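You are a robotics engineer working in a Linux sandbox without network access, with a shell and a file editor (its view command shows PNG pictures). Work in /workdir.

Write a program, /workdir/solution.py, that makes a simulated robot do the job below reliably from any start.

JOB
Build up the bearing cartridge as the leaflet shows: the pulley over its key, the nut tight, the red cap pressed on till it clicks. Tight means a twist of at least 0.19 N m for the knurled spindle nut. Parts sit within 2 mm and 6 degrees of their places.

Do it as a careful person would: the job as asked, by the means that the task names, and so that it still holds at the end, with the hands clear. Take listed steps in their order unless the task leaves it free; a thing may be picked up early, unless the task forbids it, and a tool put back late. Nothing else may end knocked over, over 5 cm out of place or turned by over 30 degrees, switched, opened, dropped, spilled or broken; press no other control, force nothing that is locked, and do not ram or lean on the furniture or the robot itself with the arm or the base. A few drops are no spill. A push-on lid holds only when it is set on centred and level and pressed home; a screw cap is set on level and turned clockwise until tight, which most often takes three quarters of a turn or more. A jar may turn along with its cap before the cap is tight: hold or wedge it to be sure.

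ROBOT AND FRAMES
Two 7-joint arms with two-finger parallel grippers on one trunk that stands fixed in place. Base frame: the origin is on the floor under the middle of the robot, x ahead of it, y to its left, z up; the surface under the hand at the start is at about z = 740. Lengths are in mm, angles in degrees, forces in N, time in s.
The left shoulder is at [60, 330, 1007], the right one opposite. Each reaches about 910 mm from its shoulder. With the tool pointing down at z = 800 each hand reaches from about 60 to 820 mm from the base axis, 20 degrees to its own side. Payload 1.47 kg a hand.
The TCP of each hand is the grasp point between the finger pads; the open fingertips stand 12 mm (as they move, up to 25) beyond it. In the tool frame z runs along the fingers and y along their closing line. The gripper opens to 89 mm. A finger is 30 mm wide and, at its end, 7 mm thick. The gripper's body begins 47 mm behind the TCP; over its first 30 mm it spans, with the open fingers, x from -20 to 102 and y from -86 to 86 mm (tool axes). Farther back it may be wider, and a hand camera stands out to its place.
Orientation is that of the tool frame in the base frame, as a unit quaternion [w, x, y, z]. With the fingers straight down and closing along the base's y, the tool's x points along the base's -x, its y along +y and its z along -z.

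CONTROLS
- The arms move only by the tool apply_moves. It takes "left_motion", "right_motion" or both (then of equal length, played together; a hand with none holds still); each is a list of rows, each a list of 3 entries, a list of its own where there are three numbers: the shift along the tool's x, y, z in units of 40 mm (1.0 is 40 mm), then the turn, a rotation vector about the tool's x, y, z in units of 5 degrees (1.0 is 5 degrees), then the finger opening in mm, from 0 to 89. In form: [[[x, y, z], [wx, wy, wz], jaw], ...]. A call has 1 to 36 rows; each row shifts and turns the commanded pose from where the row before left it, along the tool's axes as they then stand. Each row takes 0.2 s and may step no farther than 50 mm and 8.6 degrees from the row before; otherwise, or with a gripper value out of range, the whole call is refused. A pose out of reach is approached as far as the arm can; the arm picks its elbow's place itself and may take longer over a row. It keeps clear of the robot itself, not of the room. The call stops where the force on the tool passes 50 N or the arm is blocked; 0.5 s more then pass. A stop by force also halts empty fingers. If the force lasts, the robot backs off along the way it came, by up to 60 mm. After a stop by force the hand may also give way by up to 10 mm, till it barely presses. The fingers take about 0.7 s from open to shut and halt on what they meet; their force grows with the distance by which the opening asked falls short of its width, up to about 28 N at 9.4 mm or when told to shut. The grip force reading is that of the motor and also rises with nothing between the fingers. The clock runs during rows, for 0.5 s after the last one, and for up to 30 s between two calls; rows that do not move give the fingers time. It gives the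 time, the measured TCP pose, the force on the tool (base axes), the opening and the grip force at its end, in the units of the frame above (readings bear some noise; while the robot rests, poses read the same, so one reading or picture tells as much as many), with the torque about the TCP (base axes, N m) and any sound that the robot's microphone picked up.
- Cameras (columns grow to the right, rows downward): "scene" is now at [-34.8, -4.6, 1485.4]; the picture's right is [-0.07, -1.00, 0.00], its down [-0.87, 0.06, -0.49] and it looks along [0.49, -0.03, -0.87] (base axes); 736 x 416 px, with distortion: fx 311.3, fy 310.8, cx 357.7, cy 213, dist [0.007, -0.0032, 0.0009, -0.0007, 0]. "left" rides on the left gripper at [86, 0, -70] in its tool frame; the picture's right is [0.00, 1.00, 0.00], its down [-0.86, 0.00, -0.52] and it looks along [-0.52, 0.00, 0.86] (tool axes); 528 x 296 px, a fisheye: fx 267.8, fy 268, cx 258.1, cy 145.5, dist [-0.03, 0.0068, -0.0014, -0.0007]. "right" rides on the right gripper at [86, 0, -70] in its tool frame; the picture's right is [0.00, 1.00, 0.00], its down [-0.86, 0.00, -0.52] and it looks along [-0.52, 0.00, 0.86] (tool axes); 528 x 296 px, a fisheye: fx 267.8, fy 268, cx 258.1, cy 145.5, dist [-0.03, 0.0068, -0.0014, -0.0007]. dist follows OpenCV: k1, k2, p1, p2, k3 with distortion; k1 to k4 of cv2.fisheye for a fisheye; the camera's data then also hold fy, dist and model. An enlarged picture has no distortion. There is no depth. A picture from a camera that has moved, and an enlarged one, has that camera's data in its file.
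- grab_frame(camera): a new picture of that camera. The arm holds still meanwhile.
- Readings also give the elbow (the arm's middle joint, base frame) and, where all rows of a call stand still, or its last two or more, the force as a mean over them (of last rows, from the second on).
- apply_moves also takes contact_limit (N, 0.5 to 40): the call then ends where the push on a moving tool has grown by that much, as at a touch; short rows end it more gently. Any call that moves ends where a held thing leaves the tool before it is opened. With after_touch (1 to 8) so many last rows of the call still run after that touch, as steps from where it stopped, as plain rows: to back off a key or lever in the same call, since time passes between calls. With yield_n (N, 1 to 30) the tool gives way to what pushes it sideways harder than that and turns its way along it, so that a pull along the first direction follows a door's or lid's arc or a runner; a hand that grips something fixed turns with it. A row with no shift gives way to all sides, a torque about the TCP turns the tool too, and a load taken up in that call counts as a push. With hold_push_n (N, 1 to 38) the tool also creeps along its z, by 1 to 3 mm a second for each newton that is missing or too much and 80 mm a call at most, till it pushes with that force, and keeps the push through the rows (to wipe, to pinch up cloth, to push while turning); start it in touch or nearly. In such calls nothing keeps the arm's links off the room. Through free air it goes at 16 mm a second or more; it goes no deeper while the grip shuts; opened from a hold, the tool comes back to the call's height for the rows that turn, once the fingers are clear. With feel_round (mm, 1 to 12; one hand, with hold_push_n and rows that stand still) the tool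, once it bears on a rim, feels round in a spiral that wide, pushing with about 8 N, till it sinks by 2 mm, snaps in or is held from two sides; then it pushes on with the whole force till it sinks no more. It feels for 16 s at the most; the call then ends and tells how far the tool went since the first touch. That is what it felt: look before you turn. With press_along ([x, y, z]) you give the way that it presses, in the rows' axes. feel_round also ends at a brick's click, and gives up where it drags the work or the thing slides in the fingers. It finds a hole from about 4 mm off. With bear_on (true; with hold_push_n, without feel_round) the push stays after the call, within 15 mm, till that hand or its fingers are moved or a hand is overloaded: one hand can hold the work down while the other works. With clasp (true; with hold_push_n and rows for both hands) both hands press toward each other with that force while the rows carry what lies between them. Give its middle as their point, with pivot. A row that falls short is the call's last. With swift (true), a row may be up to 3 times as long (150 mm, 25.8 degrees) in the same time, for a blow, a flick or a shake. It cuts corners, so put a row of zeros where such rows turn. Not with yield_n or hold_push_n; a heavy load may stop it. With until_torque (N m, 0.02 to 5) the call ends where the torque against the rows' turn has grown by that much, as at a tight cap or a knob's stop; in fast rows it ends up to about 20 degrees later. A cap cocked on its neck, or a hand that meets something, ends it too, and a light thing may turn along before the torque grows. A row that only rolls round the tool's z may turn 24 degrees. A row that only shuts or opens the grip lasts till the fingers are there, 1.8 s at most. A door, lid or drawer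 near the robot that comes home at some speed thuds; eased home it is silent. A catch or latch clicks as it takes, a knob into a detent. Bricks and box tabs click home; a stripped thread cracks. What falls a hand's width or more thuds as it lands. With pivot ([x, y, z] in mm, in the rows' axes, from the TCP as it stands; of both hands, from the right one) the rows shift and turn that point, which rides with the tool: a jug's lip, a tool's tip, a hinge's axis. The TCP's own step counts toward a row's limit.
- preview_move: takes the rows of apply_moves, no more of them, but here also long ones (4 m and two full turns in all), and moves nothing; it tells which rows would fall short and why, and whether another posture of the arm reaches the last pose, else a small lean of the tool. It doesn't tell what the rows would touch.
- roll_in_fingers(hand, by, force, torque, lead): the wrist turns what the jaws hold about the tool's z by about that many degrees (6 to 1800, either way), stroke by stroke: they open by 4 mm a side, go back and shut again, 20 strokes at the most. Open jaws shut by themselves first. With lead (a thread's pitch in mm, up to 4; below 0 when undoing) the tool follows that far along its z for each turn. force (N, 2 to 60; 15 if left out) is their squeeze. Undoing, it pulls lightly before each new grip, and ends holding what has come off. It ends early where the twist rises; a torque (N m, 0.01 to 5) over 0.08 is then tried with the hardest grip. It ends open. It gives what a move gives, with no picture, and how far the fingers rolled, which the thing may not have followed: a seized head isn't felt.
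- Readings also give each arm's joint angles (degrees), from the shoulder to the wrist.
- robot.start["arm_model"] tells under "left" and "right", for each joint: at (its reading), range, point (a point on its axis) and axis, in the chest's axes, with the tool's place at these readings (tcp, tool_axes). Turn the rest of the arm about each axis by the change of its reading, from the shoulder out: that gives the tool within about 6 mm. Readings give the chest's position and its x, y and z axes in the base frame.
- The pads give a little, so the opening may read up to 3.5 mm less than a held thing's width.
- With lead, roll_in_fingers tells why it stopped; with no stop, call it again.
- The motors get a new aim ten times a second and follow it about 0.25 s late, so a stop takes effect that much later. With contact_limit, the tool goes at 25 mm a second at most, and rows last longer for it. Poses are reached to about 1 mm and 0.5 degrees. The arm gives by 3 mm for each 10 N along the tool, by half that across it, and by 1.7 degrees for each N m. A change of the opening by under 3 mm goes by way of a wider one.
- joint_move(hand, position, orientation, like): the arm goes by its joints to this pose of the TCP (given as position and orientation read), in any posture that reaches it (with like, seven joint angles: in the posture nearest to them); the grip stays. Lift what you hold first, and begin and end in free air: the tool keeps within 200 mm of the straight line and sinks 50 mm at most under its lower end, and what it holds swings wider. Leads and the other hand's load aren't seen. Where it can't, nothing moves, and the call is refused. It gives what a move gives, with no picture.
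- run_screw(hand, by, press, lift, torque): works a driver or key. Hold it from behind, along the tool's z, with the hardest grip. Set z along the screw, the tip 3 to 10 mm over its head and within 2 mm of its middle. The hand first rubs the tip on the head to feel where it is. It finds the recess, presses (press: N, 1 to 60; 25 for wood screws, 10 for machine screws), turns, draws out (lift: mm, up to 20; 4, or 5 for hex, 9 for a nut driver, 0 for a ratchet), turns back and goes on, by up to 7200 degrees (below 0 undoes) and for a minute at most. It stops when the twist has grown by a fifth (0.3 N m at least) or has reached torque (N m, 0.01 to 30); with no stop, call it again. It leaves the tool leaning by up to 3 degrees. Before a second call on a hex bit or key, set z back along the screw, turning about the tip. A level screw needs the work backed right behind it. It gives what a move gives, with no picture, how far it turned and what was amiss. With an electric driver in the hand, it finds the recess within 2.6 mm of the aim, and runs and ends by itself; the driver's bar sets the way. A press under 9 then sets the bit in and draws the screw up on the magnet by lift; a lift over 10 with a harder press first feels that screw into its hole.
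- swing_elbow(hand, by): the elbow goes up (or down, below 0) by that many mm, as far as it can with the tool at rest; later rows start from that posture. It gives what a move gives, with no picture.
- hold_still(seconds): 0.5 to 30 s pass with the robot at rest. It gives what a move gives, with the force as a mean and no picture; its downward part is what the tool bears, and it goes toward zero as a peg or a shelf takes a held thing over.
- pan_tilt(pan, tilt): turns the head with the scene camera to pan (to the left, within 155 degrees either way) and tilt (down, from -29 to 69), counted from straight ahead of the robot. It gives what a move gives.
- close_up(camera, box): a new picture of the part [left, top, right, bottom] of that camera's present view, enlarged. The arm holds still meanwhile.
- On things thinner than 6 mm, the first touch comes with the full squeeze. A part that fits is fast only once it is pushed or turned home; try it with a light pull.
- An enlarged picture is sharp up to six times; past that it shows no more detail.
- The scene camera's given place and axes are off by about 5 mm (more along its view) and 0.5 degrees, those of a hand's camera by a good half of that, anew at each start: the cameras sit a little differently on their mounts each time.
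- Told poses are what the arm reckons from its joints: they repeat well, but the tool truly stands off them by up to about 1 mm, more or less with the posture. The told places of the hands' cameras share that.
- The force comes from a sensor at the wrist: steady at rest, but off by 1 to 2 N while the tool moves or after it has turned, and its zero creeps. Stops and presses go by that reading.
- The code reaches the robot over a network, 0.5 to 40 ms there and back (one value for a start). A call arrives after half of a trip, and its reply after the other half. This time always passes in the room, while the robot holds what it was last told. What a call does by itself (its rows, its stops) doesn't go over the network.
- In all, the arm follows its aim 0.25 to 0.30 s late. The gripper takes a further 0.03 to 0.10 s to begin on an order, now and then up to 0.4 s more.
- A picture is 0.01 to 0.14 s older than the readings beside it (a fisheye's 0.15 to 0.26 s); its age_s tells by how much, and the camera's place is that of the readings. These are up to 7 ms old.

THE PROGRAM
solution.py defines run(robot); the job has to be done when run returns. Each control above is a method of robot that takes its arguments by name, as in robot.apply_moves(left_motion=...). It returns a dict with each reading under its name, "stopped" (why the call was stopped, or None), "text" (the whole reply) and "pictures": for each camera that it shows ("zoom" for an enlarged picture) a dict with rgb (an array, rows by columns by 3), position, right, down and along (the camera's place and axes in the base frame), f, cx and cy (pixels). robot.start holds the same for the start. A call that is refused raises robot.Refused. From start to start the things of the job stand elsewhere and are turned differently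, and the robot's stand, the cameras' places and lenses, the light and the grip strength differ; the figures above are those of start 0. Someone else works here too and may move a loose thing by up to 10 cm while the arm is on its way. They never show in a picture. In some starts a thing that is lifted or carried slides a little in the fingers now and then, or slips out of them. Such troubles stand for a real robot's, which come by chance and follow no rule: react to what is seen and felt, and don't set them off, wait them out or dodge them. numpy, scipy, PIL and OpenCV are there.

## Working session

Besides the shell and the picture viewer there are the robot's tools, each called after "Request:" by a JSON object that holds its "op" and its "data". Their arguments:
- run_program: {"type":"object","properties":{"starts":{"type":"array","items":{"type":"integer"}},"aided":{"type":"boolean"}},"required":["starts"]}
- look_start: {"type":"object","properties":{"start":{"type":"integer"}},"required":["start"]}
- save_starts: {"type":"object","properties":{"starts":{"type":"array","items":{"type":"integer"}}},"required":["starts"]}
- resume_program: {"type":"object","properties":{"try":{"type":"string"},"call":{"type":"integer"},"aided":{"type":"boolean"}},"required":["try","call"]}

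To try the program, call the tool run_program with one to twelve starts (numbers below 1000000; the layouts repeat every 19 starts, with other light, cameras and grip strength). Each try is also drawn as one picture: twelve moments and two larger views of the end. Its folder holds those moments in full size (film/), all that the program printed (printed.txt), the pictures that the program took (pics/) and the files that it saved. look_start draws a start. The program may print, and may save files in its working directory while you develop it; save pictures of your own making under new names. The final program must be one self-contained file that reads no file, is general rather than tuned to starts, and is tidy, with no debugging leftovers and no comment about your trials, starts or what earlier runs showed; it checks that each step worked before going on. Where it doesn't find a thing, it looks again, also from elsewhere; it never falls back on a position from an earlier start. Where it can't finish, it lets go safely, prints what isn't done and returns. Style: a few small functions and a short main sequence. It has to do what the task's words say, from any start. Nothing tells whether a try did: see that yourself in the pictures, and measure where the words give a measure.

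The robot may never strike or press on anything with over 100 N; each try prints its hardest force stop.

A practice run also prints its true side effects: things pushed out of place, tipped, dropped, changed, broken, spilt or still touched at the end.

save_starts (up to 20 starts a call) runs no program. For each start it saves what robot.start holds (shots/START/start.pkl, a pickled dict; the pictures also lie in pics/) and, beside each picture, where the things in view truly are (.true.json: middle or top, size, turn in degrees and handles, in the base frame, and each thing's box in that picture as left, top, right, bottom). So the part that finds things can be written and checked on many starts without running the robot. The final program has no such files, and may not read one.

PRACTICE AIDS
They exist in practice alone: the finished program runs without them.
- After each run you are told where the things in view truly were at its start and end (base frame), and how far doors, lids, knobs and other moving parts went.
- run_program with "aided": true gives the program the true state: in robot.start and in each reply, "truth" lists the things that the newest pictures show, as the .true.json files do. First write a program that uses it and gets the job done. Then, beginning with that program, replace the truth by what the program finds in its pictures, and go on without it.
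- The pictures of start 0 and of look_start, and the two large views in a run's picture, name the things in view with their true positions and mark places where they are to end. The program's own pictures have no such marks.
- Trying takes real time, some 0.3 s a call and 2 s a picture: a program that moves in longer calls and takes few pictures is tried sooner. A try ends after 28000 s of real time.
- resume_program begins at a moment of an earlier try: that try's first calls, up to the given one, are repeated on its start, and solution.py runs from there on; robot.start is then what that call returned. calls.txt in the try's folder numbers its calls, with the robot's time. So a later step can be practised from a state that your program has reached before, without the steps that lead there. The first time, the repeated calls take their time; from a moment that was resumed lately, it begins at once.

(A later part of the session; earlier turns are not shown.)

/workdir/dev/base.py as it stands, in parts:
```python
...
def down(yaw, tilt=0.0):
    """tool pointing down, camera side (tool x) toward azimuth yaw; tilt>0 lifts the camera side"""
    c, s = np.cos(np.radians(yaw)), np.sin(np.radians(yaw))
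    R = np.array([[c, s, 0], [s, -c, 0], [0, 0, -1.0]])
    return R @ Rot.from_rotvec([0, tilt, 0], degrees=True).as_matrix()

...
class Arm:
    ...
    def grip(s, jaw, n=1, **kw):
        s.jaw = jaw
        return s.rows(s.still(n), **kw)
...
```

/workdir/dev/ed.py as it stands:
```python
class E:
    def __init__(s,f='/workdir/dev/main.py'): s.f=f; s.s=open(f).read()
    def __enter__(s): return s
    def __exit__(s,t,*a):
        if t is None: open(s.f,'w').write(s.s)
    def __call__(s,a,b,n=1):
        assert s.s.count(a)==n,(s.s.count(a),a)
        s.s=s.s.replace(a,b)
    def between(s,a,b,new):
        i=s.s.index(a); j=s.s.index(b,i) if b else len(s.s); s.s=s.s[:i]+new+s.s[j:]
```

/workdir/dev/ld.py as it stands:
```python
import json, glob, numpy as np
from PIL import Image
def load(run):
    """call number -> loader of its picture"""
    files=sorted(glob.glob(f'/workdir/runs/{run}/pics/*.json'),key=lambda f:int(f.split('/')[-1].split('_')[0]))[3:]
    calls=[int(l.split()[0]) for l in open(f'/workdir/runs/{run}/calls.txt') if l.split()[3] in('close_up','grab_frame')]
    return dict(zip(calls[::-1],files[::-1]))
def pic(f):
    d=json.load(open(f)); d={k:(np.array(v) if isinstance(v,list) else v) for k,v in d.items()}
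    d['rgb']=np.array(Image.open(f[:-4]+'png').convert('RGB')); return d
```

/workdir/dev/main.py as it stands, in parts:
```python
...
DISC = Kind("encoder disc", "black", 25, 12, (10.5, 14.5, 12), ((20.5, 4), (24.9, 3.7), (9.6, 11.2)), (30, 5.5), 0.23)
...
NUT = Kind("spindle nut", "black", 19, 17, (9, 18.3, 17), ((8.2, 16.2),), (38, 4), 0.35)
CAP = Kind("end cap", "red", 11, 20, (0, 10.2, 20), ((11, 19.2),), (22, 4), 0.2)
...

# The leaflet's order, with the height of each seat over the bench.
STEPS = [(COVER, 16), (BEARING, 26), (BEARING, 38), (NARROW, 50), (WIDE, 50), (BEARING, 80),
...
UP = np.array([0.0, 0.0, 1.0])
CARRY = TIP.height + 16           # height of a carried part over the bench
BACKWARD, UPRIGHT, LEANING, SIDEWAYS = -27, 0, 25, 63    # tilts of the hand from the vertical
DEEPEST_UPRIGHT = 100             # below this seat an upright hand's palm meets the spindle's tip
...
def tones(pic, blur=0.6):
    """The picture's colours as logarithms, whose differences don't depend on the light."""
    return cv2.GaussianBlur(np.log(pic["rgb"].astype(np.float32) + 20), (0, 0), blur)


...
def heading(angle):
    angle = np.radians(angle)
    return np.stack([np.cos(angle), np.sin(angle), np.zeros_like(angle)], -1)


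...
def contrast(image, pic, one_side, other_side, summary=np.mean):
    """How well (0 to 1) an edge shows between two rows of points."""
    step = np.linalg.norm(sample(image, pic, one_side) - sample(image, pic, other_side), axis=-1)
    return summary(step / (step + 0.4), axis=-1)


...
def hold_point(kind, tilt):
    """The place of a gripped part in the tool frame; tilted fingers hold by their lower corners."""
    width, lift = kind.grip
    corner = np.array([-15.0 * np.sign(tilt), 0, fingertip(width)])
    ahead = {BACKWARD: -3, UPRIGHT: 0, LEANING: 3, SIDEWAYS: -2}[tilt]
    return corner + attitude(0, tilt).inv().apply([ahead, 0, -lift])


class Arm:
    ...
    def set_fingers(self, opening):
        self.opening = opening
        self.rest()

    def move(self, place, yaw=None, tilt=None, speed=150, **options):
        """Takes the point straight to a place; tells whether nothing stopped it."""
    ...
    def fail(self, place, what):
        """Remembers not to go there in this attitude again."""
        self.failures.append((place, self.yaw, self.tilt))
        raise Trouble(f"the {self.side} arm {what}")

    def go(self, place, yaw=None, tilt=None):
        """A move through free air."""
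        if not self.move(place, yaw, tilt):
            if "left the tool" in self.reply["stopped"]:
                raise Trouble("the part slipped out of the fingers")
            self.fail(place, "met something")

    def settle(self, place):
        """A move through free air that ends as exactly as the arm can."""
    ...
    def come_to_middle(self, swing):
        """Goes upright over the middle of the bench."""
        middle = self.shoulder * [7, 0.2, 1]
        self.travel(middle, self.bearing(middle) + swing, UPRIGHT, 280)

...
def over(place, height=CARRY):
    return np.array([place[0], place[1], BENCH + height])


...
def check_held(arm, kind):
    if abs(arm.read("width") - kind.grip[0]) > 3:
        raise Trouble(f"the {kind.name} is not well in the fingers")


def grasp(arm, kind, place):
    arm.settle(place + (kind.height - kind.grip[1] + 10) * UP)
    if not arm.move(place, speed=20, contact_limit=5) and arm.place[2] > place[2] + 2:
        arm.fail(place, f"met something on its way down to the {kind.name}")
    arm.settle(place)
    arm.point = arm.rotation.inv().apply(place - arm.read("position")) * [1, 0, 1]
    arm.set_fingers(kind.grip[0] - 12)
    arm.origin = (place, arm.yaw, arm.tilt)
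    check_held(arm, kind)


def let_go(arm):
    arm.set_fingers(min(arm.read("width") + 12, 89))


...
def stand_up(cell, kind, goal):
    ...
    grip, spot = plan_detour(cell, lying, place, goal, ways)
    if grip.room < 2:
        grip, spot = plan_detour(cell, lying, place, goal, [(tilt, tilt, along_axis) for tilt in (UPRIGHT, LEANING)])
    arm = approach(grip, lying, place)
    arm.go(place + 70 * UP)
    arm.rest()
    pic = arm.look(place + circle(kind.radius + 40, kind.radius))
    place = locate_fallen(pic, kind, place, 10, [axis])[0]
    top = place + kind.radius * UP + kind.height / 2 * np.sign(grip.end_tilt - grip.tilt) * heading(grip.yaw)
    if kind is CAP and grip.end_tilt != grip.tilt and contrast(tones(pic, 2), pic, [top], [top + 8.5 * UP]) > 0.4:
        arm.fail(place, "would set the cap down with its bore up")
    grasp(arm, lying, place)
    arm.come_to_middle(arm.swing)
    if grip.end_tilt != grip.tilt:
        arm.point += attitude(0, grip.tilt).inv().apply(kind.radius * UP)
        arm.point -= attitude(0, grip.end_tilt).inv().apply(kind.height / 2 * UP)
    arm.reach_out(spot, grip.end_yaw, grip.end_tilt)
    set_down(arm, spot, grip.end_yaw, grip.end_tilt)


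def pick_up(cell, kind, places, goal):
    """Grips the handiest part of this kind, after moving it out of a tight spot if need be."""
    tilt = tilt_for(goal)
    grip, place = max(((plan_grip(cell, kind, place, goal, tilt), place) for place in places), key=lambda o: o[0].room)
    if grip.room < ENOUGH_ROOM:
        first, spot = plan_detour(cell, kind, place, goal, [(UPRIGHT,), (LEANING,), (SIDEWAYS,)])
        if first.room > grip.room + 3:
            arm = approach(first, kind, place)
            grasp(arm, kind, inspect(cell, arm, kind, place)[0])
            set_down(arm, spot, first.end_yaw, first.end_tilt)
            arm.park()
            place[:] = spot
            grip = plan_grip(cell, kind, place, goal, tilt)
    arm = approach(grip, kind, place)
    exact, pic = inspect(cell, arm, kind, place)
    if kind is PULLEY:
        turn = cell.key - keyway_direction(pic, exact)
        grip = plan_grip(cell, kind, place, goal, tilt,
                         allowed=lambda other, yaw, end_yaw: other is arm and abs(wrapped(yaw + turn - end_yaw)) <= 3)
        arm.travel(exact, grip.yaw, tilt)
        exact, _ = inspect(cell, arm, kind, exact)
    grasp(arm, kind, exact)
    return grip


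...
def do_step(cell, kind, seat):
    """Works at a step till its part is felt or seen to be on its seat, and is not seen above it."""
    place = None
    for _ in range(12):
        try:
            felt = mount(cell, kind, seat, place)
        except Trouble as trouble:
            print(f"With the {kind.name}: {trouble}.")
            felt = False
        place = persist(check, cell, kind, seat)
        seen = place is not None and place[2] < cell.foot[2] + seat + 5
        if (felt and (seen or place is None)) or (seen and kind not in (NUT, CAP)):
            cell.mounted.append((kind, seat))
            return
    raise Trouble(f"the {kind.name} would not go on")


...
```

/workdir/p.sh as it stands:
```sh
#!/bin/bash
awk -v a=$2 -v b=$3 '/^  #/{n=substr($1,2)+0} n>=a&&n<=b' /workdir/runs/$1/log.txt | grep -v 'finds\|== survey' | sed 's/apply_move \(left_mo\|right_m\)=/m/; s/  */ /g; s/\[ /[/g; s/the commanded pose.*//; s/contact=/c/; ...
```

Request:
{"op": "run_program", "data": {"starts": [23,26,28,30,33,36,37]}}

```text
start 23: the program ran to its end; ended at 5319 s after 1073 calls; force stops 0; side effects: none; picture: runs/022_start23/film.png
truly, at the start (base frame, mm): bearing cover middle [484.0, 404.0, 745.0], turned 162.0 degrees; ball bearing middle [686.0, 225.0, 746.0], turned -69.0 degrees; ball bearing middle [410.0, 283.0, 746.0], turned -82.0 degrees; narrow spacer middle [451.0, -384.0, 755.0], turned 32.0 degrees; wide spacer middle [498.0, 252.0, 755.0], turned 108.0 degrees; ball bearing middle [397.0, -281.0, 746.0], turned -108.0 degrees; spindle housing middle [609.0, -360.0, 773.0], turned -81.0 degrees; brass distance ring middle [551.0, 62.0, 747.0], turned 91.0 degrees; bearing cover middle [475.0, -202.0, 745.0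], turned -91.0 degrees; toothed pulley middle [395.0, 139.0, 749.0], turned 2.0 degrees; encoder disc middle [318.0, -39.0, 746.0], turned 158.0 degrees; thrust washer middle [521.0, -327.0, 744.0], turned -126.0 degrees; knurled spindle nut middle [380.0, -208.0, 749.0], turned 47.0 degrees; end cap middle [451.0, 54.0, 750.0], turned 115.0 degrees; blue plug gauge middle [413.0, -517.0, 778.0], turned -84.0 degrees; upright spindle middle [491.0, -30.0, 828.0], turned -90.0 degrees
truly, at the end (base frame, mm): bearing cover middle [488.0, -33.0, 761.0], turned 93.0 degrees; ball bearing middle [489.0, -33.0, 772.0], turned -131.0 degrees; ball bearing middle [488.0, -33.0, 784.0], turned -111.0 degrees; narrow spacer middle [488.0, -33.0, 805.0], turned 36.0 degrees; wide spacer middle [488.0, -33.0, 805.0], turned 39.0 degrees; ball bearing middle [488.0, -33.0, 826.0], turned -79.0 degrees; spindle housing middle [488.0, -33.0, 799.0], turned -42.0 degrees; brass distance ring middle [488.0, -33.0, 839.0], turned 73.0 degrees; bearing cover middle [488.0, -32.0, 838.0], turned -125.0 degrees; toothed pulley middle [488.0, -33.0, 855.0], turned -111.0 degrees; encoder disc middle [488.0, -33.0, 870.0], turned 114.0 degrees; thrust washer middle [488.0, -33.0, 880.0], turned 66.0 degrees; knurled spindle nut middle [489.0, -33.0, 892.0], turned -107.0 degrees; end cap middle [451.0, 54.0, 750.0], turned 115.0 degrees
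With the ball bearing: the part slipped out of the fingers.
With the narrow spacer: the part slipped out of the fingers.
With the brass ring: the brass ring is not well in the fingers.
With the bearing cover: the left arm met something on its way down to the bearing cover.
With the bearing cover: the left arm met something on its way down to the bearing cover.
With the spindle nut: the part slipped out of the fingers.
With the spindle nut: the spindle nut does not get tight.
With the spindle nut: the spindle nut does not get tight.
With the spindle nut: the spindle nut does not get tight.
With the spindle nut: the spindle nut does not get tight.
With the spindle nut: the spindle nut does not get tight.
With the spindle nut: the spindle nut does not get tight.
With the spindle nut: the spindle nut does not get tight.
With the spindle nut: the spindle nut does not get tight.
With the spindle nut: the spindle nut does not get tight.
With the spindle nut: the spindle nut does not get tight.
With the spindle nut: the spindle nut does not get tight.
Not done, as the spindle nut would not go on: spindle nut, end cap

start 26: the program ran to its end; ended at 1208 s after 790 calls; force stops 0; side effects: none; picture: runs/022_start26/film.png
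truly, at the start (base frame, mm): bearing cover middle [516.0, 218.0, 745.0], turned -128.0 degrees; ball bearing middle [446.0, 492.0, 746.0], turned -109.0 degrees; ball bearing middle [421.0, 172.0, 746.0], turned 150.0 degrees; narrow spacer middle [290.0, 78.0, 755.0], turned -143.0 degrees; wide spacer middle [493.0, 416.0, 755.0], turned 13.0 degrees; ball bearing middle [502.0, -126.0, 746.0], turned -106.0 degrees; spindle housing middle [331.0, -44.0, 773.0], turned 103.0 degrees; brass distance ring middle [371.0, 264.0, 747.0], turned -165.0 degrees; bearing cover middle [472.0, -256.0, 745.0], turned 55.0 degrees; toothed pulley middle [373.0, 334.0, 749.0], turned 91.0 degrees; encoder disc middle [658.0, -161.0, 746.0], turned -88.0 degrees; thrust washer middle [335.0, -185.0, 744.0], turned 76.0 degrees; knurled spindle nut middle [574.0, -71.0, 749.0], turned 49.0 degrees; end cap middle [598.0, 9.0, 750.0], turned 8.0 degrees; upright spindle middle [491.0, 70.0, 828.0], turned -90.0 degrees; leaflet middle [744.0, 125.0, 873.0], turned -91.0 degrees
truly, at the end (base frame, mm): bearing cover middle [490.0, 71.0, 761.0], turned -138.0 degrees; ball bearing middle [490.0, 71.0, 826.0], turned 179.0 degrees; ball bearing middle [490.0, 71.0, 772.0], turned 140.0 degrees; narrow spacer middle [490.0, 71.0, 805.0], turned -135.0 degrees; wide spacer middle [490.0, 71.0, 805.0], turned -42.0 degrees; ball bearing middle [490.0, 71.0, 784.0], turned -79.0 degrees; spindle housing middle [490.0, 71.0, 799.0], turned 58.0 degrees; brass distance ring middle [491.0, 71.0, 839.0], turned -130.0 degrees; bearing cover middle [490.0, 71.0, 838.0], turned 129.0 degrees; toothed pulley middle [490.0, 71.0, 855.0], turned -90.0 degrees; encoder disc middle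 [491.0, 71.0, 870.0], turned 14.0 degrees; thrust washer middle [490.0, 71.0, 880.0], turned 107.0 degrees; knurled spindle nut middle [490.0, 71.0, 893.0], turned 137.0 degrees; end cap middle [490.0, 71.0, 914.0], turned -83.0 degrees
With the bearing cover: the bearing cover catches on the spindle.
With the end cap: the end cap is not where it was seen.
The cartridge is built.

start 28: the program ran to its end; ended at 1031 s after 642 calls; force stops 0; side effects: none; picture: runs/022_start28/film.png
truly, at the start (base frame, mm): bearing cover middle [507.0, 137.0, 745.0], turned 102.0 degrees; ball bearing middle [274.0, 106.0, 746.0], turned 8.0 degrees; ball bearing middle [331.0, 344.0, 746.0], turned 53.0 degrees; narrow spacer middle [246.0, -185.0, 755.0], turned -77.0 degrees; wide spacer middle [530.0, 442.0, 755.0], turned 118.0 degrees; ball bearing middle [473.0, -359.0, 746.0], turned -138.0 degrees; spindle housing middle [518.0, -114.0, 773.0], turned -41.0 degrees; brass distance ring middle [362.0, -216.0, 747.0], turned 132.0 degrees; bearing cover middle [414.0, 134.0, 745.0], turned -48.0 degrees; toothed pulley middle [268.0, 241.0, 749.0], turned -169.0 degrees; encoder disc middle [358.0, -400.0, 746.0], turned -93.0 degrees; thrust washer middle [341.0, -5.0, 744.0], turned -90.0 degrees; knurled spindle nut middle [530.0, -213.0, 749.0], turned -60.0 degrees; end cap middle [386.0, 277.0, 750.0], turned -109.0 degrees; upright spindle middle [441.0, 20.0, 828.0], turned -90.0 degrees; leaflet middle [691.0, 18.0, 873.0], turned -93.0 degrees
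truly, at the end (base frame, mm): bearing cover middle [440.0, 20.0, 838.0], turned 66.0 degrees; ball bearing middle [440.0, 20.0, 784.0], turned -39.0 degrees; ball bearing middle [440.0, 20.0, 826.0], turned 36.0 degrees; narrow spacer middle [440.0, 20.0, 805.0], turned -79.0 degrees; wide spacer middle [440.0, 20.0, 805.0], turned 56.0 degrees; ball bearing middle [440.0, 21.0, 772.0], turned -89.0 degrees; spindle housing middle [440.0, 20.0, 799.0], turned -21.0 degrees; brass distance ring middle [440.0, 20.0, 839.0], turned 159.0 degrees; bearing cover middle [440.0, 20.0, 761.0], turned -80.0 degrees; toothed pulley middle [440.0, 21.0, 855.0], turned -99.0 degrees; encoder disc middle [440.0, 21.0, 870.0], turned -142.0 degrees; thrust washer middle [440.0, 21.0, 880.0], turned -8.0 degrees; knurled spindle nut middle [440.0, 20.0, 893.0], turned 1.0 degrees; end cap middle [440.0, 20.0, 914.0], turned -139.0 degrees
With the bearing cover: the part slipped out of the fingers.
The cartridge is built.

start 30: the program ran to its end; ended at 992 s after 632 calls; force stops 0; side effects: none; picture: runs/022_start30/film.png
truly, at the start (base frame, mm): bearing cover middle [281.0, 250.0, 745.0], turned 24.0 degrees; ball bearing middle [397.0, 225.0, 746.0], turned -92.0 degrees; ball bearing middle [317.0, -96.0, 746.0], turned -115.0 degrees; narrow spacer middle [548.0, -147.0, 755.0], turned 155.0 degrees; wide spacer middle [309.0, 159.0, 755.0], turned 142.0 degrees; ball bearing middle [250.0, -336.0, 746.0], turned -83.0 degrees; spindle housing middle [356.0, -363.0, 773.0], turned -90.0 degrees; brass distance ring middle [455.0, 199.0, 747.0], turned 88.0 degrees; bearing cover middle [605.0, -336.0, 745.0], turned -168.0 degrees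; toothed pulley middle [259.0, 38.0, 749.0], turned 169.0 degrees; encoder disc middle [382.0, -226.0, 746.0], turned -8.0 degrees; thrust washer middle [531.0, -259.0, 744.0], turned 107.0 degrees; knurled spindle nut middle [329.0, -23.0, 749.0], turned 89.0 degrees; end cap middle [342.0, 83.0, 750.0], turned 16.0 degrees; upright spindle middle [441.0, -30.0, 828.0], turned -90.0 degrees; blue plug gauge middle [363.0, -517.0, 778.0], turned -84.0 degrees
truly, at the end (base frame, mm): bearing cover middle [441.0, -30.0, 838.0], turned -34.0 degrees; ball bearing middle [441.0, -30.0, 826.0], turned -140.0 degrees; ball bearing middle [441.0, -30.0, 772.0], turned -121.0 degrees; narrow spacer middle [441.0, -30.0, 805.0], turned 175.0 degrees; wide spacer middle [441.0, -30.0, 805.0], turned 89.0 degrees; ball bearing middle [441.0, -30.0, 784.0], turned -74.0 degrees; spindle housing middle [441.0, -30.0, 799.0], turned -87.0 degrees; brass distance ring middle [441.0, -30.0, 839.0], turned 84.0 degrees; bearing cover middle [441.0, -30.0, 761.0], turned -145.0 degrees; toothed pulley middle [441.0, -30.0, 855.0], turned -93.0 degrees; encoder disc middle [441.0, -30.0, 870.0], turned 9.0 degrees; thrust washer middle [441.0, -30.0, 880.0], turned 134.0 degrees; knurled spindle nut middle [441.0, -30.0, 893.0], turned 77.0 degrees; end cap middle [441.0, -30.0, 914.0], turned 0.0 degrees
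The cartridge is built.

start 33: the program ran to its end; ended at 1196 s after 782 calls; force stops 0; side effects: none; picture: runs/022_start33/film.png
truly, at the start (base frame, mm): bearing cover middle [432.0, 225.0, 745.0], turned 27.0 degrees; ball bearing middle [299.0, -28.0, 746.0], turned 99.0 degrees; ball bearing middle [463.0, 422.0, 746.0], turned 8.0 degrees; narrow spacer middle [242.0, 42.0, 755.0], turned 38.0 degrees; wide spacer middle [380.0, -110.0, 755.0], turned -165.0 degrees; ball bearing middle [624.0, -342.0, 746.0], turned 68.0 degrees; spindle housing middle [698.0, -218.0, 773.0], turned 146.0 degrees; brass distance ring middle [518.0, 138.0, 747.0], turned 122.0 degrees; bearing cover middle [320.0, -339.0, 745.0], turned 69.0 degrees; toothed pulley middle [469.0, 321.0, 749.0], turned -67.0 degrees; encoder disc middle [537.0, 25.0, 746.0], turned -107.0 degrees; thrust washer middle [270.0, -157.0, 744.0], turned 166.0 degrees; knurled spindle nut middle [308.0, -259.0, 749.0], turned -3.0 degrees; end cap middle [338.0, 45.0, 750.0], turned -142.0 degrees; upright spindle middle [441.0, 20.0, 828.0], turned -90.0 degrees; leaflet middle [702.0, 86.0, 873.0], turned -88.0 degrees
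truly, at the end (base frame, mm): bearing cover middle [441.0, 21.0, 761.0], turned -6.0 degrees; ball bearing middle [441.0, 21.0, 784.0], turned 121.0 degrees; ball bearing middle [441.0, 21.0, 826.0], turned -5.0 degrees; narrow spacer middle [441.0, 21.0, 805.0], turned 15.0 degrees; wide spacer middle [441.0, 20.0, 805.0], turned -128.0 degrees; ball bearing middle [441.0, 21.0, 772.0], turned 100.0 degrees; spindle housing middle [441.0, 21.0, 799.0], turned -164.0 degrees; brass distance ring middle [441.0, 21.0, 839.0], turned 98.0 degrees; bearing cover middle [441.0, 20.0, 838.0], turned 73.0 degrees; toothed pulley middle [441.0, 21.0, 855.0], turned -91.0 degrees; encoder disc middle [441.0, 21.0, 870.0], turned -15.0 degrees; thrust washer middle [441.0, 21.0, 880.0], turned -174.0 degrees; knurled spindle nut middle [441.0, 21.0, 893.0], turned 24.0 degrees; end cap middle [441.0, 21.0, 914.0], turned -119.0 degrees
With the ball bearing: the left arm met something on its way down to the ball bearing.
With the ball bearing: the left arm met something on its way down to the ball bearing.
With the thrust washer: the thrust washer is not where it was seen.
The cartridge is built.

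start 36: the program ran to its end; ended at 1088 s after 687 calls; force stops 0; side effects: none; picture: runs/022_start36/film.png
truly, at the start (base frame, mm): bearing cover middle [293.0, 63.0, 745.0], turned -96.0 degrees; ball bearing middle [416.0, 261.0, 746.0], turned 87.0 degrees; ball bearing middle [531.0, 204.0, 746.0], turned 32.0 degrees; narrow spacer middle [387.0, 164.0, 755.0], turned 180.0 degrees; wide spacer middle [567.0, 323.0, 755.0], turned 105.0 degrees; ball bearing middle [331.0, -187.0, 746.0], turned 32.0 degrees; spindle housing middle [452.0, -128.0, 773.0], turned 114.0 degrees; brass distance ring middle [383.0, 356.0, 747.0], turned 154.0 degrees; bearing cover middle [419.0, -266.0, 745.0], turned 76.0 degrees; toothed pulley middle [268.0, 221.0, 749.0], turned -105.0 degrees; encoder disc middle [548.0, -257.0, 746.0], turned -81.0 degrees; thrust washer middle [366.0, -24.0, 744.0], turned -64.0 degrees; knurled spindle nut middle [289.0, -262.0, 749.0], turned 116.0 degrees; end cap middle [381.0, 434.0, 750.0], turned 166.0 degrees; blue plug gauge middle [363.0, -417.0, 778.0], turned -84.0 degrees; upright spindle middle [441.0, 70.0, 828.0], turned -90.0 degrees
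truly, at the end (base frame, mm): bearing cover middle [440.0, 70.0, 761.0], turned -88.0 degrees; ball bearing middle [440.0, 70.0, 784.0], turned 68.0 degrees; ball bearing middle [440.0, 70.0, 772.0], turned 33.0 degrees; narrow spacer middle [440.0, 70.0, 805.0], turned 155.0 degrees; wide spacer middle [440.0, 70.0, 805.0], turned 56.0 degrees; ball bearing middle [440.0, 70.0, 826.0], turned 26.0 degrees; spindle housing middle [440.0, 70.0, 799.0], turned 106.0 degrees; brass distance ring middle [440.0, 70.0, 839.0], turned 124.0 degrees; bearing cover middle [440.0, 70.0, 838.0], turned 128.0 degrees; toothed pulley middle [440.0, 70.0, 855.0], turned -92.0 degrees; encoder disc middle [440.0, 70.0, 870.0], turned -14.0 degrees; thrust washer middle [440.0, 70.0, 880.0], turned -41.0 degrees; knurled spindle nut middle [440.0, 70.0, 893.0], turned 153.0 degrees; end cap middle [440.0, 70.0, 914.0], turned 112.0 degrees
The cartridge is built.

start 37: the program ran to its end; ended at 1309 s after 862 calls; force stops 0; side effects: none; picture: runs/022_start37/film.png
truly, at the start (base frame, mm): bearing cover middle [742.0, 323.0, 745.0], turned 129.0 degrees; ball bearing middle [460.0, 170.0, 746.0], turned -75.0 degrees; ball bearing middle [644.0, 138.0, 746.0], turned 9.0 degrees; narrow spacer middle [387.0, -364.0, 755.0], turned -41.0 degrees; wide spacer middle [637.0, 275.0, 755.0], turned 138.0 degrees; ball bearing middle [844.0, -326.0, 746.0], turned -111.0 degrees; spindle housing middle [419.0, -224.0, 773.0], turned -129.0 degrees; brass distance ring middle [683.0, 26.0, 747.0], turned -76.0 degrees; bearing cover middle [450.0, -33.0, 745.0], turned -68.0 degrees; toothed pulley middle [572.0, 360.0, 749.0], turned 169.0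 degrees; encoder disc middle [697.0, -301.0, 746.0], turned -153.0 degrees; thrust washer middle [496.0, -315.0, 744.0], turned 161.0 degrees; knurled spindle nut middle [594.0, -157.0, 749.0], turned 13.0 degrees; end cap middle [396.0, 95.0, 750.0], turned 168.0 degrees; upright spindle middle [591.0, -30.0, 828.0], turned -90.0 degrees; blue plug gauge middle [513.0, -517.0, 778.0], turned -84.0 degrees
truly, at the end (base frame, mm): bearing cover middle [591.0, -29.0, 838.0], turned 89.0 degrees; ball bearing middle [591.0, -30.0, 772.0], turned -57.0 degrees; ball bearing middle [591.0, -29.0, 784.0], turned -12.0 degrees; narrow spacer middle [591.0, -30.0, 805.0], turned 38.0 degrees; wide spacer middle [591.0, -30.0, 805.0], turned 99.0 degrees; ball bearing middle [591.0, -30.0, 826.0], turned -86.0 degrees; spindle housing middle [591.0, -30.0, 799.0], turned -147.0 degrees; brass distance ring middle [591.0, -30.0, 839.0], turned -89.0 degrees; bearing cover middle [591.0, -29.0, 761.0], turned -57.0 degrees; toothed pulley middle [591.0, -30.0, 855.0], turned -95.0 degrees; encoder disc middle [591.0, -29.0, 870.0], turned -132.0 degrees; thrust washer middle [591.0, -30.0, 880.0], turned -179.0 degrees; knurled spindle nut middle [591.0, -29.0, 893.0], turned 19.0 degrees; end cap middle [591.0, -29.0, 914.0], turned 147.0 degrees
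With the spindle housing: the part slipped out of the fingers.
With the bearing cover: the part slipped out of the fingers.
The cartridge is built.
```

```bash
cd /workdir; awk '/== screw_on/{f=1} f{print; n++} n>14{exit}' runs/022_start23/log.txt | sed 's/  */ /g; s/by=1800 lead=1.5 torque=0.3//' | cut -c1-230; grep key_direction runs/022_start23/log.txt | sed 's/.*) \[/[/; s/ 7[34][0-9.]*\] arr) ->/]/' | tr '\n' ';'; echo; ./show.sh '022_*' | sed -E 's/( T){6,}/ T×many/g; s/ SIDE//2g' | cut -c1-200 | awk '!/nut#/ || n++<6'
```

```text
== screw_on (right spindle nut [490.4 -30.3 884.1]) () real 1188
== slide_on (right spindle nut [490.4 -30.3 884.1]) (13) real 1188
 #735 apply_move right_m=7 contact=8 t=1012 p[490.6 -30.5 928.1] F[ 3. 1.6 -1.6] w37.6 g28.3
 #736 apply_move right_m=6 contact=8 t=1014 p[490.7 -30.3 913.4] F[2.2 1.1 2.4] w37.6 g27.5
 #737 roll_in_fi  t=1078 p[491. -30.6 913. ] F[ 0.8 -0.3 0.9] w55.7 g0.1 q[ 33 13 2 110 -1 57 151] | fingers rolled: 1050.0 | strokes: 7
 #738 roll_in_fi  t=1140 p[490.7 -30.8 914. ] F[0.7 0.1 0.6] w55.7 g0.1 q[ 34 14 1 109 -1 58 151] | fingers rolled: 900.0 | strokes: 6
 #739 roll_in_fi  t=1201 p[490.9 -30.4 914.5] F[ 0.8 -0.2 0.7] w55.7 g0.0 q[ 34 14 1 109 -1 58 151] | fingers rolled: 900.0 | strokes: 6
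 #740 roll_in_fi  t=1263 p[491.4 -30.1 914.9] F[ 0.8 -0.1 0.6] w56.8 g0.1 q[ 34 14 1 109 0 58 151] | fingers rolled: 900.0 | strokes: 6
 #741 roll_in_fi  t=1324 p[490.7 -30.6 914.6] F[ 0.9 -0.6 0.1] w56.8 g0.1 q[ 34 13 1 110 0 57 151] | fingers rolled: 900.0 | strokes: 6
 #742 roll_in_fi  t=1386 p[490.2 -30.9 914.7] F[ 0.8 -0.8 0.3] w55.7 g0.1 q[ 34 13 1 110 -1 57 152] | fingers rolled: 900.0 | strokes: 6
!! screw_on TROUBLE the spindle nut does not get tight
!! mount TROUBLE the spindle nut does not get tight
 #743 apply_move right_m=1 t=1387 p[490.2 -30.9 914.7] F[ 0.7 -0.6 0.2] w57.6 g0.0
 #744 apply_move right_m=2 t=1388 p[490.2 -31.8 960.1] F[ 1. -0.6 -0.1] w57.6 g0.0
 #745 apply_move right_m=3 t=1390 p[490.3 -29.8 965.6] F[ 0.7 -0.3 0.3] w57.6 g0.1
[490.8 -29.3 740. ] arr) -> 181.50;[491.  -28. ] 180.50;[491.6 -28.6] 180.50;[490.  -30.1] 180.00;[490.2 -30.6] 180.00;[490.3 -30.3] 180.00;[491.1 -28.1] 180.50;[491.2 -28. ] 180.50;[492.  -28.5] 180.50;[490.  -30.3] 180.00;[491.9 -28.7] 180.50;[491.8 -28.8] 180.50;[491.3 -27.9] 180.50;[491.4 -28. ] 180.50;[490.  -30.6] 180.00;[491.7 -28.2] 180.50;[489.9 -30.3] 180.00;[490.1 -30.2] 180.00;[490.  -30.2] 180.00;[490.2 -30.6] 180.00;[489.9 -30.6] 180.00;[490.1 -30.7] 180.00;[490.2 -30.6] 180.00;[490.  -30.5] 180.00;[488.4 -32.8] 168.50;[488.  -33.6] 161.50;[487.7 -33.7] 161.50;[488.  -33.8] 161.50;[487.6 -33.9] 161.50;[487.6 -33.9] 161.50;
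022_start23
  cover#43 l63/21 SLID0.37>0.71/3°dz-5.2 seat2.7
  bearing#133 l0/23 SET_DOWN T r63/23 [the held thing left the tool#175] !! the part slipped out of the fingers seatNone
  narrow#223 r63/24 [the held thing left the tool#241] <thud#241> !! the part slipped out of the fingers seatNone
  bearing#323 r0/22 SET_DOWN T l63/22 SLID0.33>0.7/-1°dz-9.0 seat-1.3
  ring#425 l63/24 <thud#444> [the held thing left the tool#445] !! the brass ring is not well in the fingers seatNone
  cover#490 l63/17 T !! the left arm met something on its way down to the bearing cover seatNone
  cover#511 l63/15 T !! the left arm met something on its way down to the bearing cover seatNone
  cover#532 r63/14 SLID0.51>0.66/1°dz-2.1 seat0.9
  nut#684 r0/23 [the held thing left the tool#702] !! the part slipped out of the fingers seatNone
  nut#709 r0/23 !! the spindle nut does not get tight seat2.9
  nut#749 r0/23 T !! the spindle nut does not get tight seat1.4
  nut#782 r0/23 !! the spindle nut does not get tight seat3.9
  nut#814 r0/23 T !! the spindle nut does not get tight seat-0.6
  nut#849 r0/23 !! the spindle nut does not get tight seat4.4
022_start26
  cover#43 l63/24 seat5.4
  cover#89 l63/24 T×many !! the bearing cover catches on the spindle seat3.4
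  bearing#198 l63/23 seat4.4
  narrow#241 r0/24 SET_DOWN T l63/24 seat3.4
  wide#302 l63/24 seat4.9
  ring#442 l0/22 SET_DOWN T r63/23 seat-0.1
  pulley#560 l0/23 SLID0.26>0.39/0°dz1.3 tip(0.2,1.1;0.54) seat1.4
  cap#725 l0/21 f0.08 !! the end cap is not where it was seen seatNone
  cap#744 SIDE l0/13 SLID0.45>0.53/-0°dz1.7 <snap#782> seat1.9 END real 1637
022_start28
  cover#43 r63/22 [the held thing left the tool#62] !! the part slipped out of the fingers seatNone
  cover#69 r63/22 seat3.0
  bearing#110 r63/24 seat3.5
  ring#347 r0/23 SET_DOWN T l63/23 seat-2.1
  disc#492 r0/22 T T seat-1.0
  washer#530 l0/23 seat2.9
  cap#604 l0/23 <snap#634> seat0.9 END real 1388
022_start30
  wide#209 r0/23 SET_DOWN T r63/24 seat1.6
  pulley#431 r0/24 T T T seat0.6
  washer#516 r0/24 tip(-0.9,-1.8;0.36) seat-1.4
  cap#596 r0/24 <snap#624> seat1.1 END real 1348
022_start33
  cover#43 SIDE r63/23 seat1.5
  bearing#148 SIDE l63/17 T !! the left arm met something on its way down to the ball bearing seatNone
  bearing#177 SIDE l63/16 T !! the left arm met something on its way down to the ball bearing seatNone
  bearing#206 SIDE l63/11 seat3.2
  wide#299 SIDE l63/8 seat3.2
  bearing#346 SIDE l0/23 SET_DOWN T r63/21 T seat0.5
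  washer#652 l0/23 f0.07 !! the thrust washer is not where it was seen seatNone
  cap#749 l0/23 <snap#774> seat0.7 END real 1589
022_start36
  bearing#88 r63/22 seat4.0
  bearing#132 l0/23 SET_DOWN T l63/24 seat-1.0
  bearing#282 l0/23 SET_DOWN T l63/20 seat1.5
  ring#391 l0/23 SET_DOWN T l63/23 seat-0.5
  cap#653 l0/23 <snap#679> seat0.0 END real 1448
022_start37
  cover#43 SIDE r63/24 seat0.5
  narrow#211 SIDE r0/23 SET_DOWN T r63/23 seat-2.0
  bearing#338 SIDE r63/3 seat-1.0
  housing#399 SIDE l63/23 [the held thing left the tool#434] <thud#434> !! the part slipped out of the fingers [the held thing left the tool#435] seatNone
  cover#544 SIDE l63/23 [the held thing left the tool#578] <thud#578> !! the part slipped out of the fingers seatNone
  disc#696 SIDE r0/22 SLID0.29>0.41/0°dz-2.3 seat-1.5
  washer#748 r0/23 SLID0.41>0.53/0°dz-1.9 seat-1.0
  cap#823 r0/22 <snap#854> seat1.0 END real 1778
```

```bash
cd /workdir && ./p.sh 022_start23 690 735 130 | grep -v 'm1 \|approach\|joint_move' | head -60; cd dev; python3 - <<'EOF'
import ld,cv2,numpy as np
from PIL import Image
F=ld.load('022_start23'); ks=[k for k in sorted(F) if 690<k<750]; print(ks)
T=[]
for k in ks:
    p=ld.pic(F[k])
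    if p['position'][2]>1400: continue
    im=(255*(p['rgb']/255.)**.6).astype(np.uint8); im=cv2.resize(im,(300,300)); cv2.putText(im,str(k),(5,20),0,.7,(255,255,0),2); T.append(im)
T+= [T[0]*0]*(-len(T)%4)
Image.fromarray(np.vstack([np.hstack(T[i:i+4]) for i in range(0,len(T),4)])).save('/tmp/a.png')
EOF
```

```text
 #690 m6 p[379.8 -207.3 959.6] F[-0.2 -0.3 0.1] w51.7 
 #691 m4 p[380. -206.3 858.1] F[-0.5 -0.6 -0.1] w52.1 
 > locate (pic spindle nut [380. -207. 740.] (12 12 0)) -> ([379.7 -209.1 740. ] 0.00 0.58)
 #694 m3 p[379.8 -208.8 793.2] F[-0.5 -0.2 0.3] w51.7 
 > locate (pic spindle nut [379.7 -209.1 740. ] (5 5 0)) -> ([379.5 -209.1 740. ] 0.00 0.56)
== grasp (right spindle nut [379.5 -209.1 740. ]) () real 1143
 #698 m6 c5 p[379.6 -208.9 768.5] F[-0.3 -0.1 -0.1] w51.7 
== line_up ( (23.04 right 21.03 0 34.91 0) spindle nut) () real 1147
 #702 m7 p[379.2 -209.1 954.7] F[-0.6 0.1 0.2] w26.0 STOP the held thing left the tool
!! line_up TROUBLE the part slipped out of the fingers
!! mount TROUBLE the part slipped out of the fingers
 #705 m8 p[489.9 -29.5 964.3] F[-0.1 0.1 0.1] w26.0 
 #708 m4 p[419.7 -66.7 1020. ] F[0. 0.2 -0.1] w88.7 
 > locate (pic spindle [490.2 -30.3 740.1] (8 8 0)) -> ([490. -30.2 740.1] 0.00 0.49)
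 > key_direction ((pic) [490. -30.2 740.1] arr) -> 180.00
 presence spindle nut 0.20 of 0.35
 > find_on_spindle ( spindle nut 144) -> None
== mount ( spindle nut 144 None) () real 1155
 #714 m11 p[419.9 -66. 1046.2] F[-0.4 0.2 0. ] w51.7 q[14 -7 21 111 2 76 -2]
 #715 m7 p[402.8 -255.2 960.8] F[-0.5 -0.1 0. ] w51.7 
 #716 m4 p[402.4 -255.5 857.8] F[-0.7 0. 0.1] w51.7 
 > locate (pic spindle nut [403. -255. 740.] (12 12 0)) -> ([404.5 -257.5 740. ] 0.00 0.45)
 #719 m3 p[405. -257.4 792.7] F[-0.8 0.1 0.3] w51.7 
 > locate (pic spindle nut [404.5 -257.5 740. ] (5 5 0)) -> ([404.4 -257.6 740. ] 0.00 0.45)
== grasp (right spindle nut [404.4 -257.6 740. ]) () real 1170
 #723 m6 c5 p[404.1 -258.2 768.2] F[-0.1 0.1 -0.1] w51.7 
== line_up ( (23.12 right 12.33 0 34.91 0) spindle nut) () real 1174
 #727 m7 p[404.2 -258.9 959.5] F[0. 0.1 -1. ] w37.6 
 #728 m7 p[447.4 -61.6 960.4] F[0.2 0.2 -0.7] w37.6 
 > locate (pic spindle nut [446.7 -61.8 932.1] (0.70 0.70 0)) -> ([447.8 -60.6 932.1] 0.00 0.40)
 > locate (pic spindle nut [446.7 -61.8 930.1] (6 6 6)) -> ([447.4 -60.9 931.7] -0.20 0.41)
 > locate (pic spindle tip [490.2 -30.3 740.1] (4 4 0)) -> ([490.4 -30.3 740.1] 0.00 0.48)
 #732 m2 p[489.9 -30.3 961.4] F[0.3 0.1 -0.4] w37.6 
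 > line_up ( (23.12 right 12.33 0 34.91 0) spindle nut) -> [490.4 -30.3 740.1]
== screw_on (right spindle nut [490.4 -30.3 884.1]) () real 1188
== slide_on (right spindle nut [490.4 -30.3 884.1]) (13) real 1188
 #735 m7 c8 p[490.6 -30.5 928.1] F[3. 1.6 -1.6] w37.6 

[693, 696, 707, 710, 711, 712, 713, 718, 721, 730, 731, 747]
```

View /tmp/a.png

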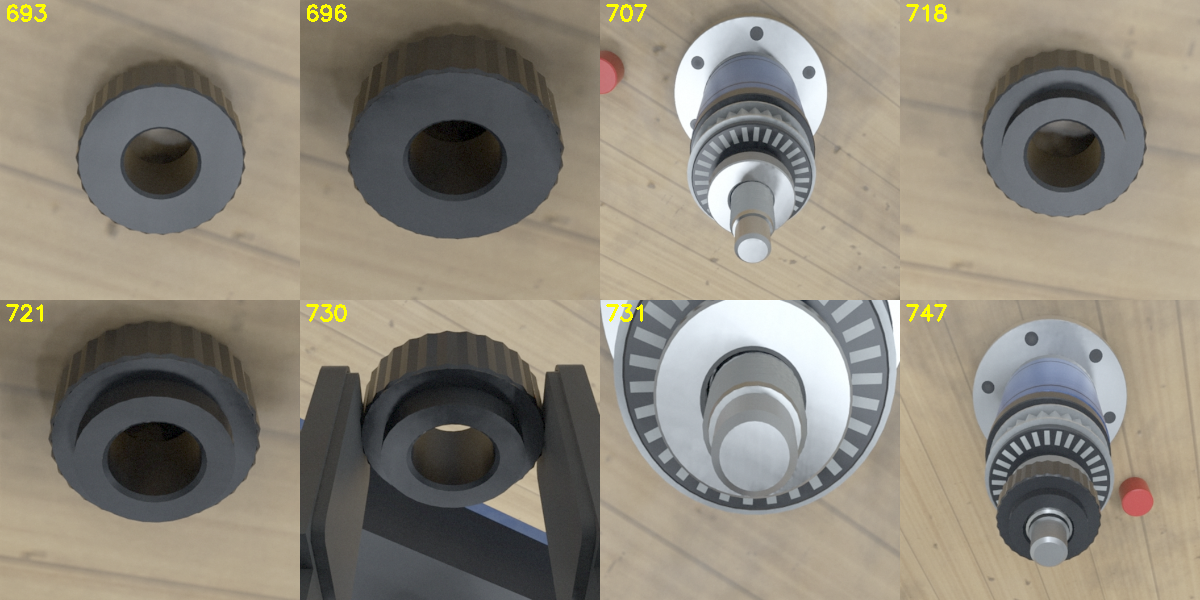

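```bash
cd /workdir && for r in 022_start23 022_start33; do grep -B22 '!! grasp' runs/$r/log.txt | grep '== approach\| q\[\|STOP\|== grasp' | sed 's/apply_move \(left_mo\|right_m\)=/m/; s/  */ /g' | cut -c1-150; done; grep -A3 '== grasp (left ball bearing \[29' runs/022_start33/log.txt | tail -4 | cut -c1-150; grep 'approach ((1[01].* left' runs/022_start33/log.txt | head -2; python3 - <<'EOF'
import pickle,glob
s=pickle.load(open(glob.glob('/workdir/shots/*/start.pkl')[0],'rb'))
m=s['arm_model']['left']; print([j['range'] for j in (m['joints'] if 'joints' in m else m)])
EOF
```

```text
 #490 joint_move t=714 p[ 399.8 330.4 1220.2] F[-1.4 2.5 -0.6] w88.3 g0.1 q[ 0 -19 0 94 0 105 0]
== approach ((17.33 left -4.07 63 14.17 63) bearing cover [ 473. -200. 740.]) () real 839
 #495 m11 t=721 p[ 430. 78.2 1039.5] F[-0.8 2.3 -0.6] w72.4 g0.1 q[ 3 -7 30 112 4 75 85]
 #496 m18 t=725 p[ 462.3 -198.8 956.7] F[-1.6 2.3 -0.7] w72.4 g0.1 q[ 39 29 33 102 -93 64 118]
== grasp (left bearing cover [ 476.4 -199.9 740. ]) () real 852
 #504 m5 contact=5 t=732 p[ 466.4 -198.8 769.6] F[-0.2 0. 0. ] w72.4 g0.0 STOP touch
 #511 joint_move t=742 p[ 399.5 330.7 1220.2] F[-0.1 0.3 0.7] w88.7 g0.1 q[ -1 -19 0 94 0 105 0]
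== approach ((15.40 left 19.87 63 14.17 63) bearing cover [ 473. -201. 740.]) () real 872
 #516 m11 t=749 p[ 430.2 78.1 1039.3] F[-0.1 0.8 0. ] w72.0 g0.0 q[ 2 -7 30 112 4 75 85]
 #517 m15 t=753 p[ 465.4 -203.5 957.2] F[ 0. 0.6 -0.4] w72.0 g0.1 q[ 53 45 28 76 -82 90 119]
== grasp (left bearing cover [ 476.1 -200. 740. ]) () real 886
 #525 m5 contact=5 t=760 p[ 466.2 -204.2 768.6] F[-0.1 0.1 -0.1] w72.0 g0.0 STOP touch
 #159 joint_move t=220 p[ 399.6 330. 1220.4] F[-0.3 -1.4 0.9] w88.9 g0.0 q[ 0 -19 0 94 0 105 0]
== approach ((17.17 left 96.42 63 26.81 63) ball bearing [464. 419. 740.]) () real 271
 #160 m11 t=229 p[ 429.4 80.1 1040. ] F[-0.2 -1.1 1.1] w60.8 g0.0 q[ 3 -7 30 112 4 75 85]
 #161 m16 t=233 p[467.3 407.7 956.7] F[ 0.2 -1.2 0.3] w60.8 g0.1 q[-13 9 32 124 -57 91 139]
== grasp (left ball bearing [463.5 421.1 740. ]) () real 286
 #170 m6 contact=5 t=240 p[464.6 409.1 769.4] F[-0.1 0.2 0.2] w60.8 g0.0 STOP touch
 #188 joint_move t=262 p[ 400.1 330.3 1220.5] F[-0.2 -0.9 0.7] w88.9 g0.0 q[ 0 -19 0 94 0 105 0]
== approach ((16.22 left 72.42 63 26.81 63) ball bearing [464. 419. 740.]) () real 321
 #189 m11 t=270 p[ 428.5 79.3 1041. ] F[-0.1 -0.2 1.1] w60.8 g0.0 q[ 2 -8 30 112 4 75 85]
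 #190 m14 t=273 p[460.8 408.2 957.3] F[0.1 0. 0.4] w60.8 g0.1 q[-22 -12 38 145 -66 65 130]
== grasp (left ball bearing [463.7 421.4 740. ]) () real 334
 #199 m6 contact=5 t=280 p[459.8 410.2 769.9] F[ 0.3 -0.1 -0.1] w60.8 g0.1 STOP touch
== grasp (left ball bearing [298.5 -29.3 740. ]) () real 384
  #226 apply_move left_mo=1 t=322 p[305.9 -20.1 785.4] F[0.5 1.2 0.5] w60.8 g0.0
  #227 apply_move left_mo=6 contact=5 t=324 p[306.  -19.9 764.6] F[ 0.1 -0.1  0.1] w60.8 g0.0
  #228 apply_move left_mo=1 t=325 p[306.2 -20.1 764.9] F[ 0.  -0.1  0. ] w60.8 g0.0
== approach ((11.04 left -128.53 63 -105.19 63) ball bearing [298. -30. 740.]) () real 368
   > approach ((11.04 left -128.53 63 -105.19 63) ball bearing [298. -30. 740.]) -> leftTraceback (most recent call last):
  File "<stdin>", line 3, in <module>
TypeError: string indices must be integers, not 'str'
```

```bash
cd /workdir/dev && python3 - <<'EOF'
import pickle,glob
s=pickle.load(open(glob.glob('/workdir/shots/*/start.pkl')[0],'rb'))
m=s['arm_model']['left']; print(m.get('range'))
from ed import E
with E() as rep:
    rep('''    if not arm.move(place, speed=20, contact_limit=5) and arm.place[2] > place[2] + 2:
        arm.fail(place, f"met something on its way down to the {kind.name}")
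    arm.settle(place)
''','''    touched = not arm.move(place, speed=20, contact_limit=5)
    if arm.place[2] > place[2] + 6:
        arm.fail(place, f"met something on its way down to the {kind.name}")
    arm.settle(place + UP if touched else place)
''')
    rep('seat + 5\n','seat + 7\n')
    rep('''    top = place + kind.radius * UP + kind.height / 2 * np.sign(grip.end_tilt - grip.tilt) * heading(grip.yaw)
    if kind is CAP and grip.end_tilt != grip.tilt and contrast(tones(pic, 2), pic, [top], [top + 8.5 * UP]) > 0.4:
        arm.fail(place, "would set the cap down with its bore up")
''','')
    rep('''# The leaflet's order''','''# How the parts with unlike ends look upside down. Their grips leave room for the other hand.
UPTURNED = {DISC: DISC._replace(face=(10.5, 24.6, 12), edges=((9.6, 11.2),), grip=(50, 7)),
            NUT: NUT._replace(face=(9, 14, 17), edges=((18.3, 13), (8.2, 16.2)), grip=(38, 7)),
            CAP: CAP._replace(face=(6.8, 10.4, 20), edges=((11, 19.5), (6.1, 19.2)), grip=(22, 10.5))}

# The leaflet's order''')
    rep('def pick_up(','''def hand_over(giver, taker, kind):
    """Passes a part between level hands, fingertips to fingertips, so that its other end is held."""
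    yaw = -90 * np.sign(giver.shoulder[1])
    taker.point, taker.opening = hold_point(kind, UPRIGHT), kind.grip[0] + 14
    for arm, side in ((giver, 1), (taker, -1)):
        arm.come_to_middle(side * yaw)
        arm.go(over([480, 0], 300) - 70 * heading(side * yaw), side * yaw, LEVEL)
    place = giver.place - kind.height * heading(yaw) + taker.foot - giver.foot
    taker.settle(place + 15 * heading(yaw))
    taker.move(place, speed=10, contact_limit=3)
    taker.set_fingers(kind.grip[0] - 12)
    check_held(taker, kind)
    let_go(giver)
    giver.go(giver.place - 120 * heading(yaw))


def pick_up(''')
    rep('BACKWARD, UPRIGHT, LEANING, SIDEWAYS = -27, 0, 25, 63','BACKWARD, UPRIGHT, LEANING, SIDEWAYS, LEVEL = -27, 0, 25, 63, 90')
EOF
sed -n 1,30p fk.py
```

```text
[[-175.0, 175.0], [-116.0, 118.0], [-175.0, 175.0], [-3.0, 181.0], [-175.0, 175.0], [-95.0, 178.0], [-175.0, 175.0]]
"""batched kinematics"""
import numpy as np
AX=np.array([[0,0,-1],[0,1,0],[0,0,-1],[0,1,0],[0,0,-1],[0,1,0],[0,0,-1.]])
PT=np.array([[0,0,0],[0,0,0],[0,0,293],[52.5,0,293],[-25,0,635.5],[-25,0,635.5],[-101,0,732.6]])
TCP=np.array([-101,0,882.4]); TR=np.diag([-1,-1,1.])
from scipy.spatial.transform import Rotation as Rot
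def fk(q):
    n=len(q); R=np.tile(np.eye(3),(n,1,1)); t=np.zeros((n,3)); A=[];P=[]
    for i in range(7):
        A.append(R@AX[i]); P.append(R@PT[i]+t)
        Ri=Rot.from_rotvec(np.outer(np.radians(q[:,i]),AX[i])).as_matrix()
        t=t+np.einsum('nij,nj->ni',R,PT[i]-Ri@PT[i]); R=R@Ri
    tcp=R@TCP+t; A=np.stack(A,1); P=np.stack(P,1)
    J=np.concatenate([np.cross(A,tcp[:,None]-P)/300,A],2).transpose(0,2,1)
    return tcp,R@TR,J,P,A
def att(y,t): return Rot.from_euler('ZXY',np.stack([y,np.full_like(y,180),t],1),degrees=True).as_matrix()
def step(q,pos,R):
    for it in range(3):
        p,Rc,J,P,A=fk(q)
        e=np.concatenate([(pos-p)/300,Rot.from_matrix(R@Rc.transpose(0,2,1)).as_rotvec()],1)
        q=q+np.degrees(np.einsum('nji,nj->ni',J,np.linalg.solve(J@J.transpose(0,2,1)+1e-4*np.eye(6),e[...,None])[...,0]))
    return q,np.linalg.norm(fk(q)[0]-pos,axis=1)
def follow(way,q=None,n=16):
    """way: (N, legs, 5) of held point rel. to the shoulder; returns stats"""
    N=len(way); q=np.tile([0,-19,0,93.5,0,105.5,0.],(N,1)) if q is None else q; Q=[];E=[];Ps=[];As=[]
    for a,b in zip(way.transpose(1,0,2),way.transpose(1,0,2)[1:]):
        for s in np.arange(1,n+1)/n:
            p=a+(b-a)*s; R=att(p[:,3],p[:,4]); q,e=step(q,p[:,:3]-R@np.array([-15,0,22.]),R)
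            f=fk(q); Q.append(q);E.append(e);Ps.append(f[3]);As.append(f[4])
    return np.stack(Q,1),np.stack(E,1),np.stack(Ps,1),np.stack(As,1)
```

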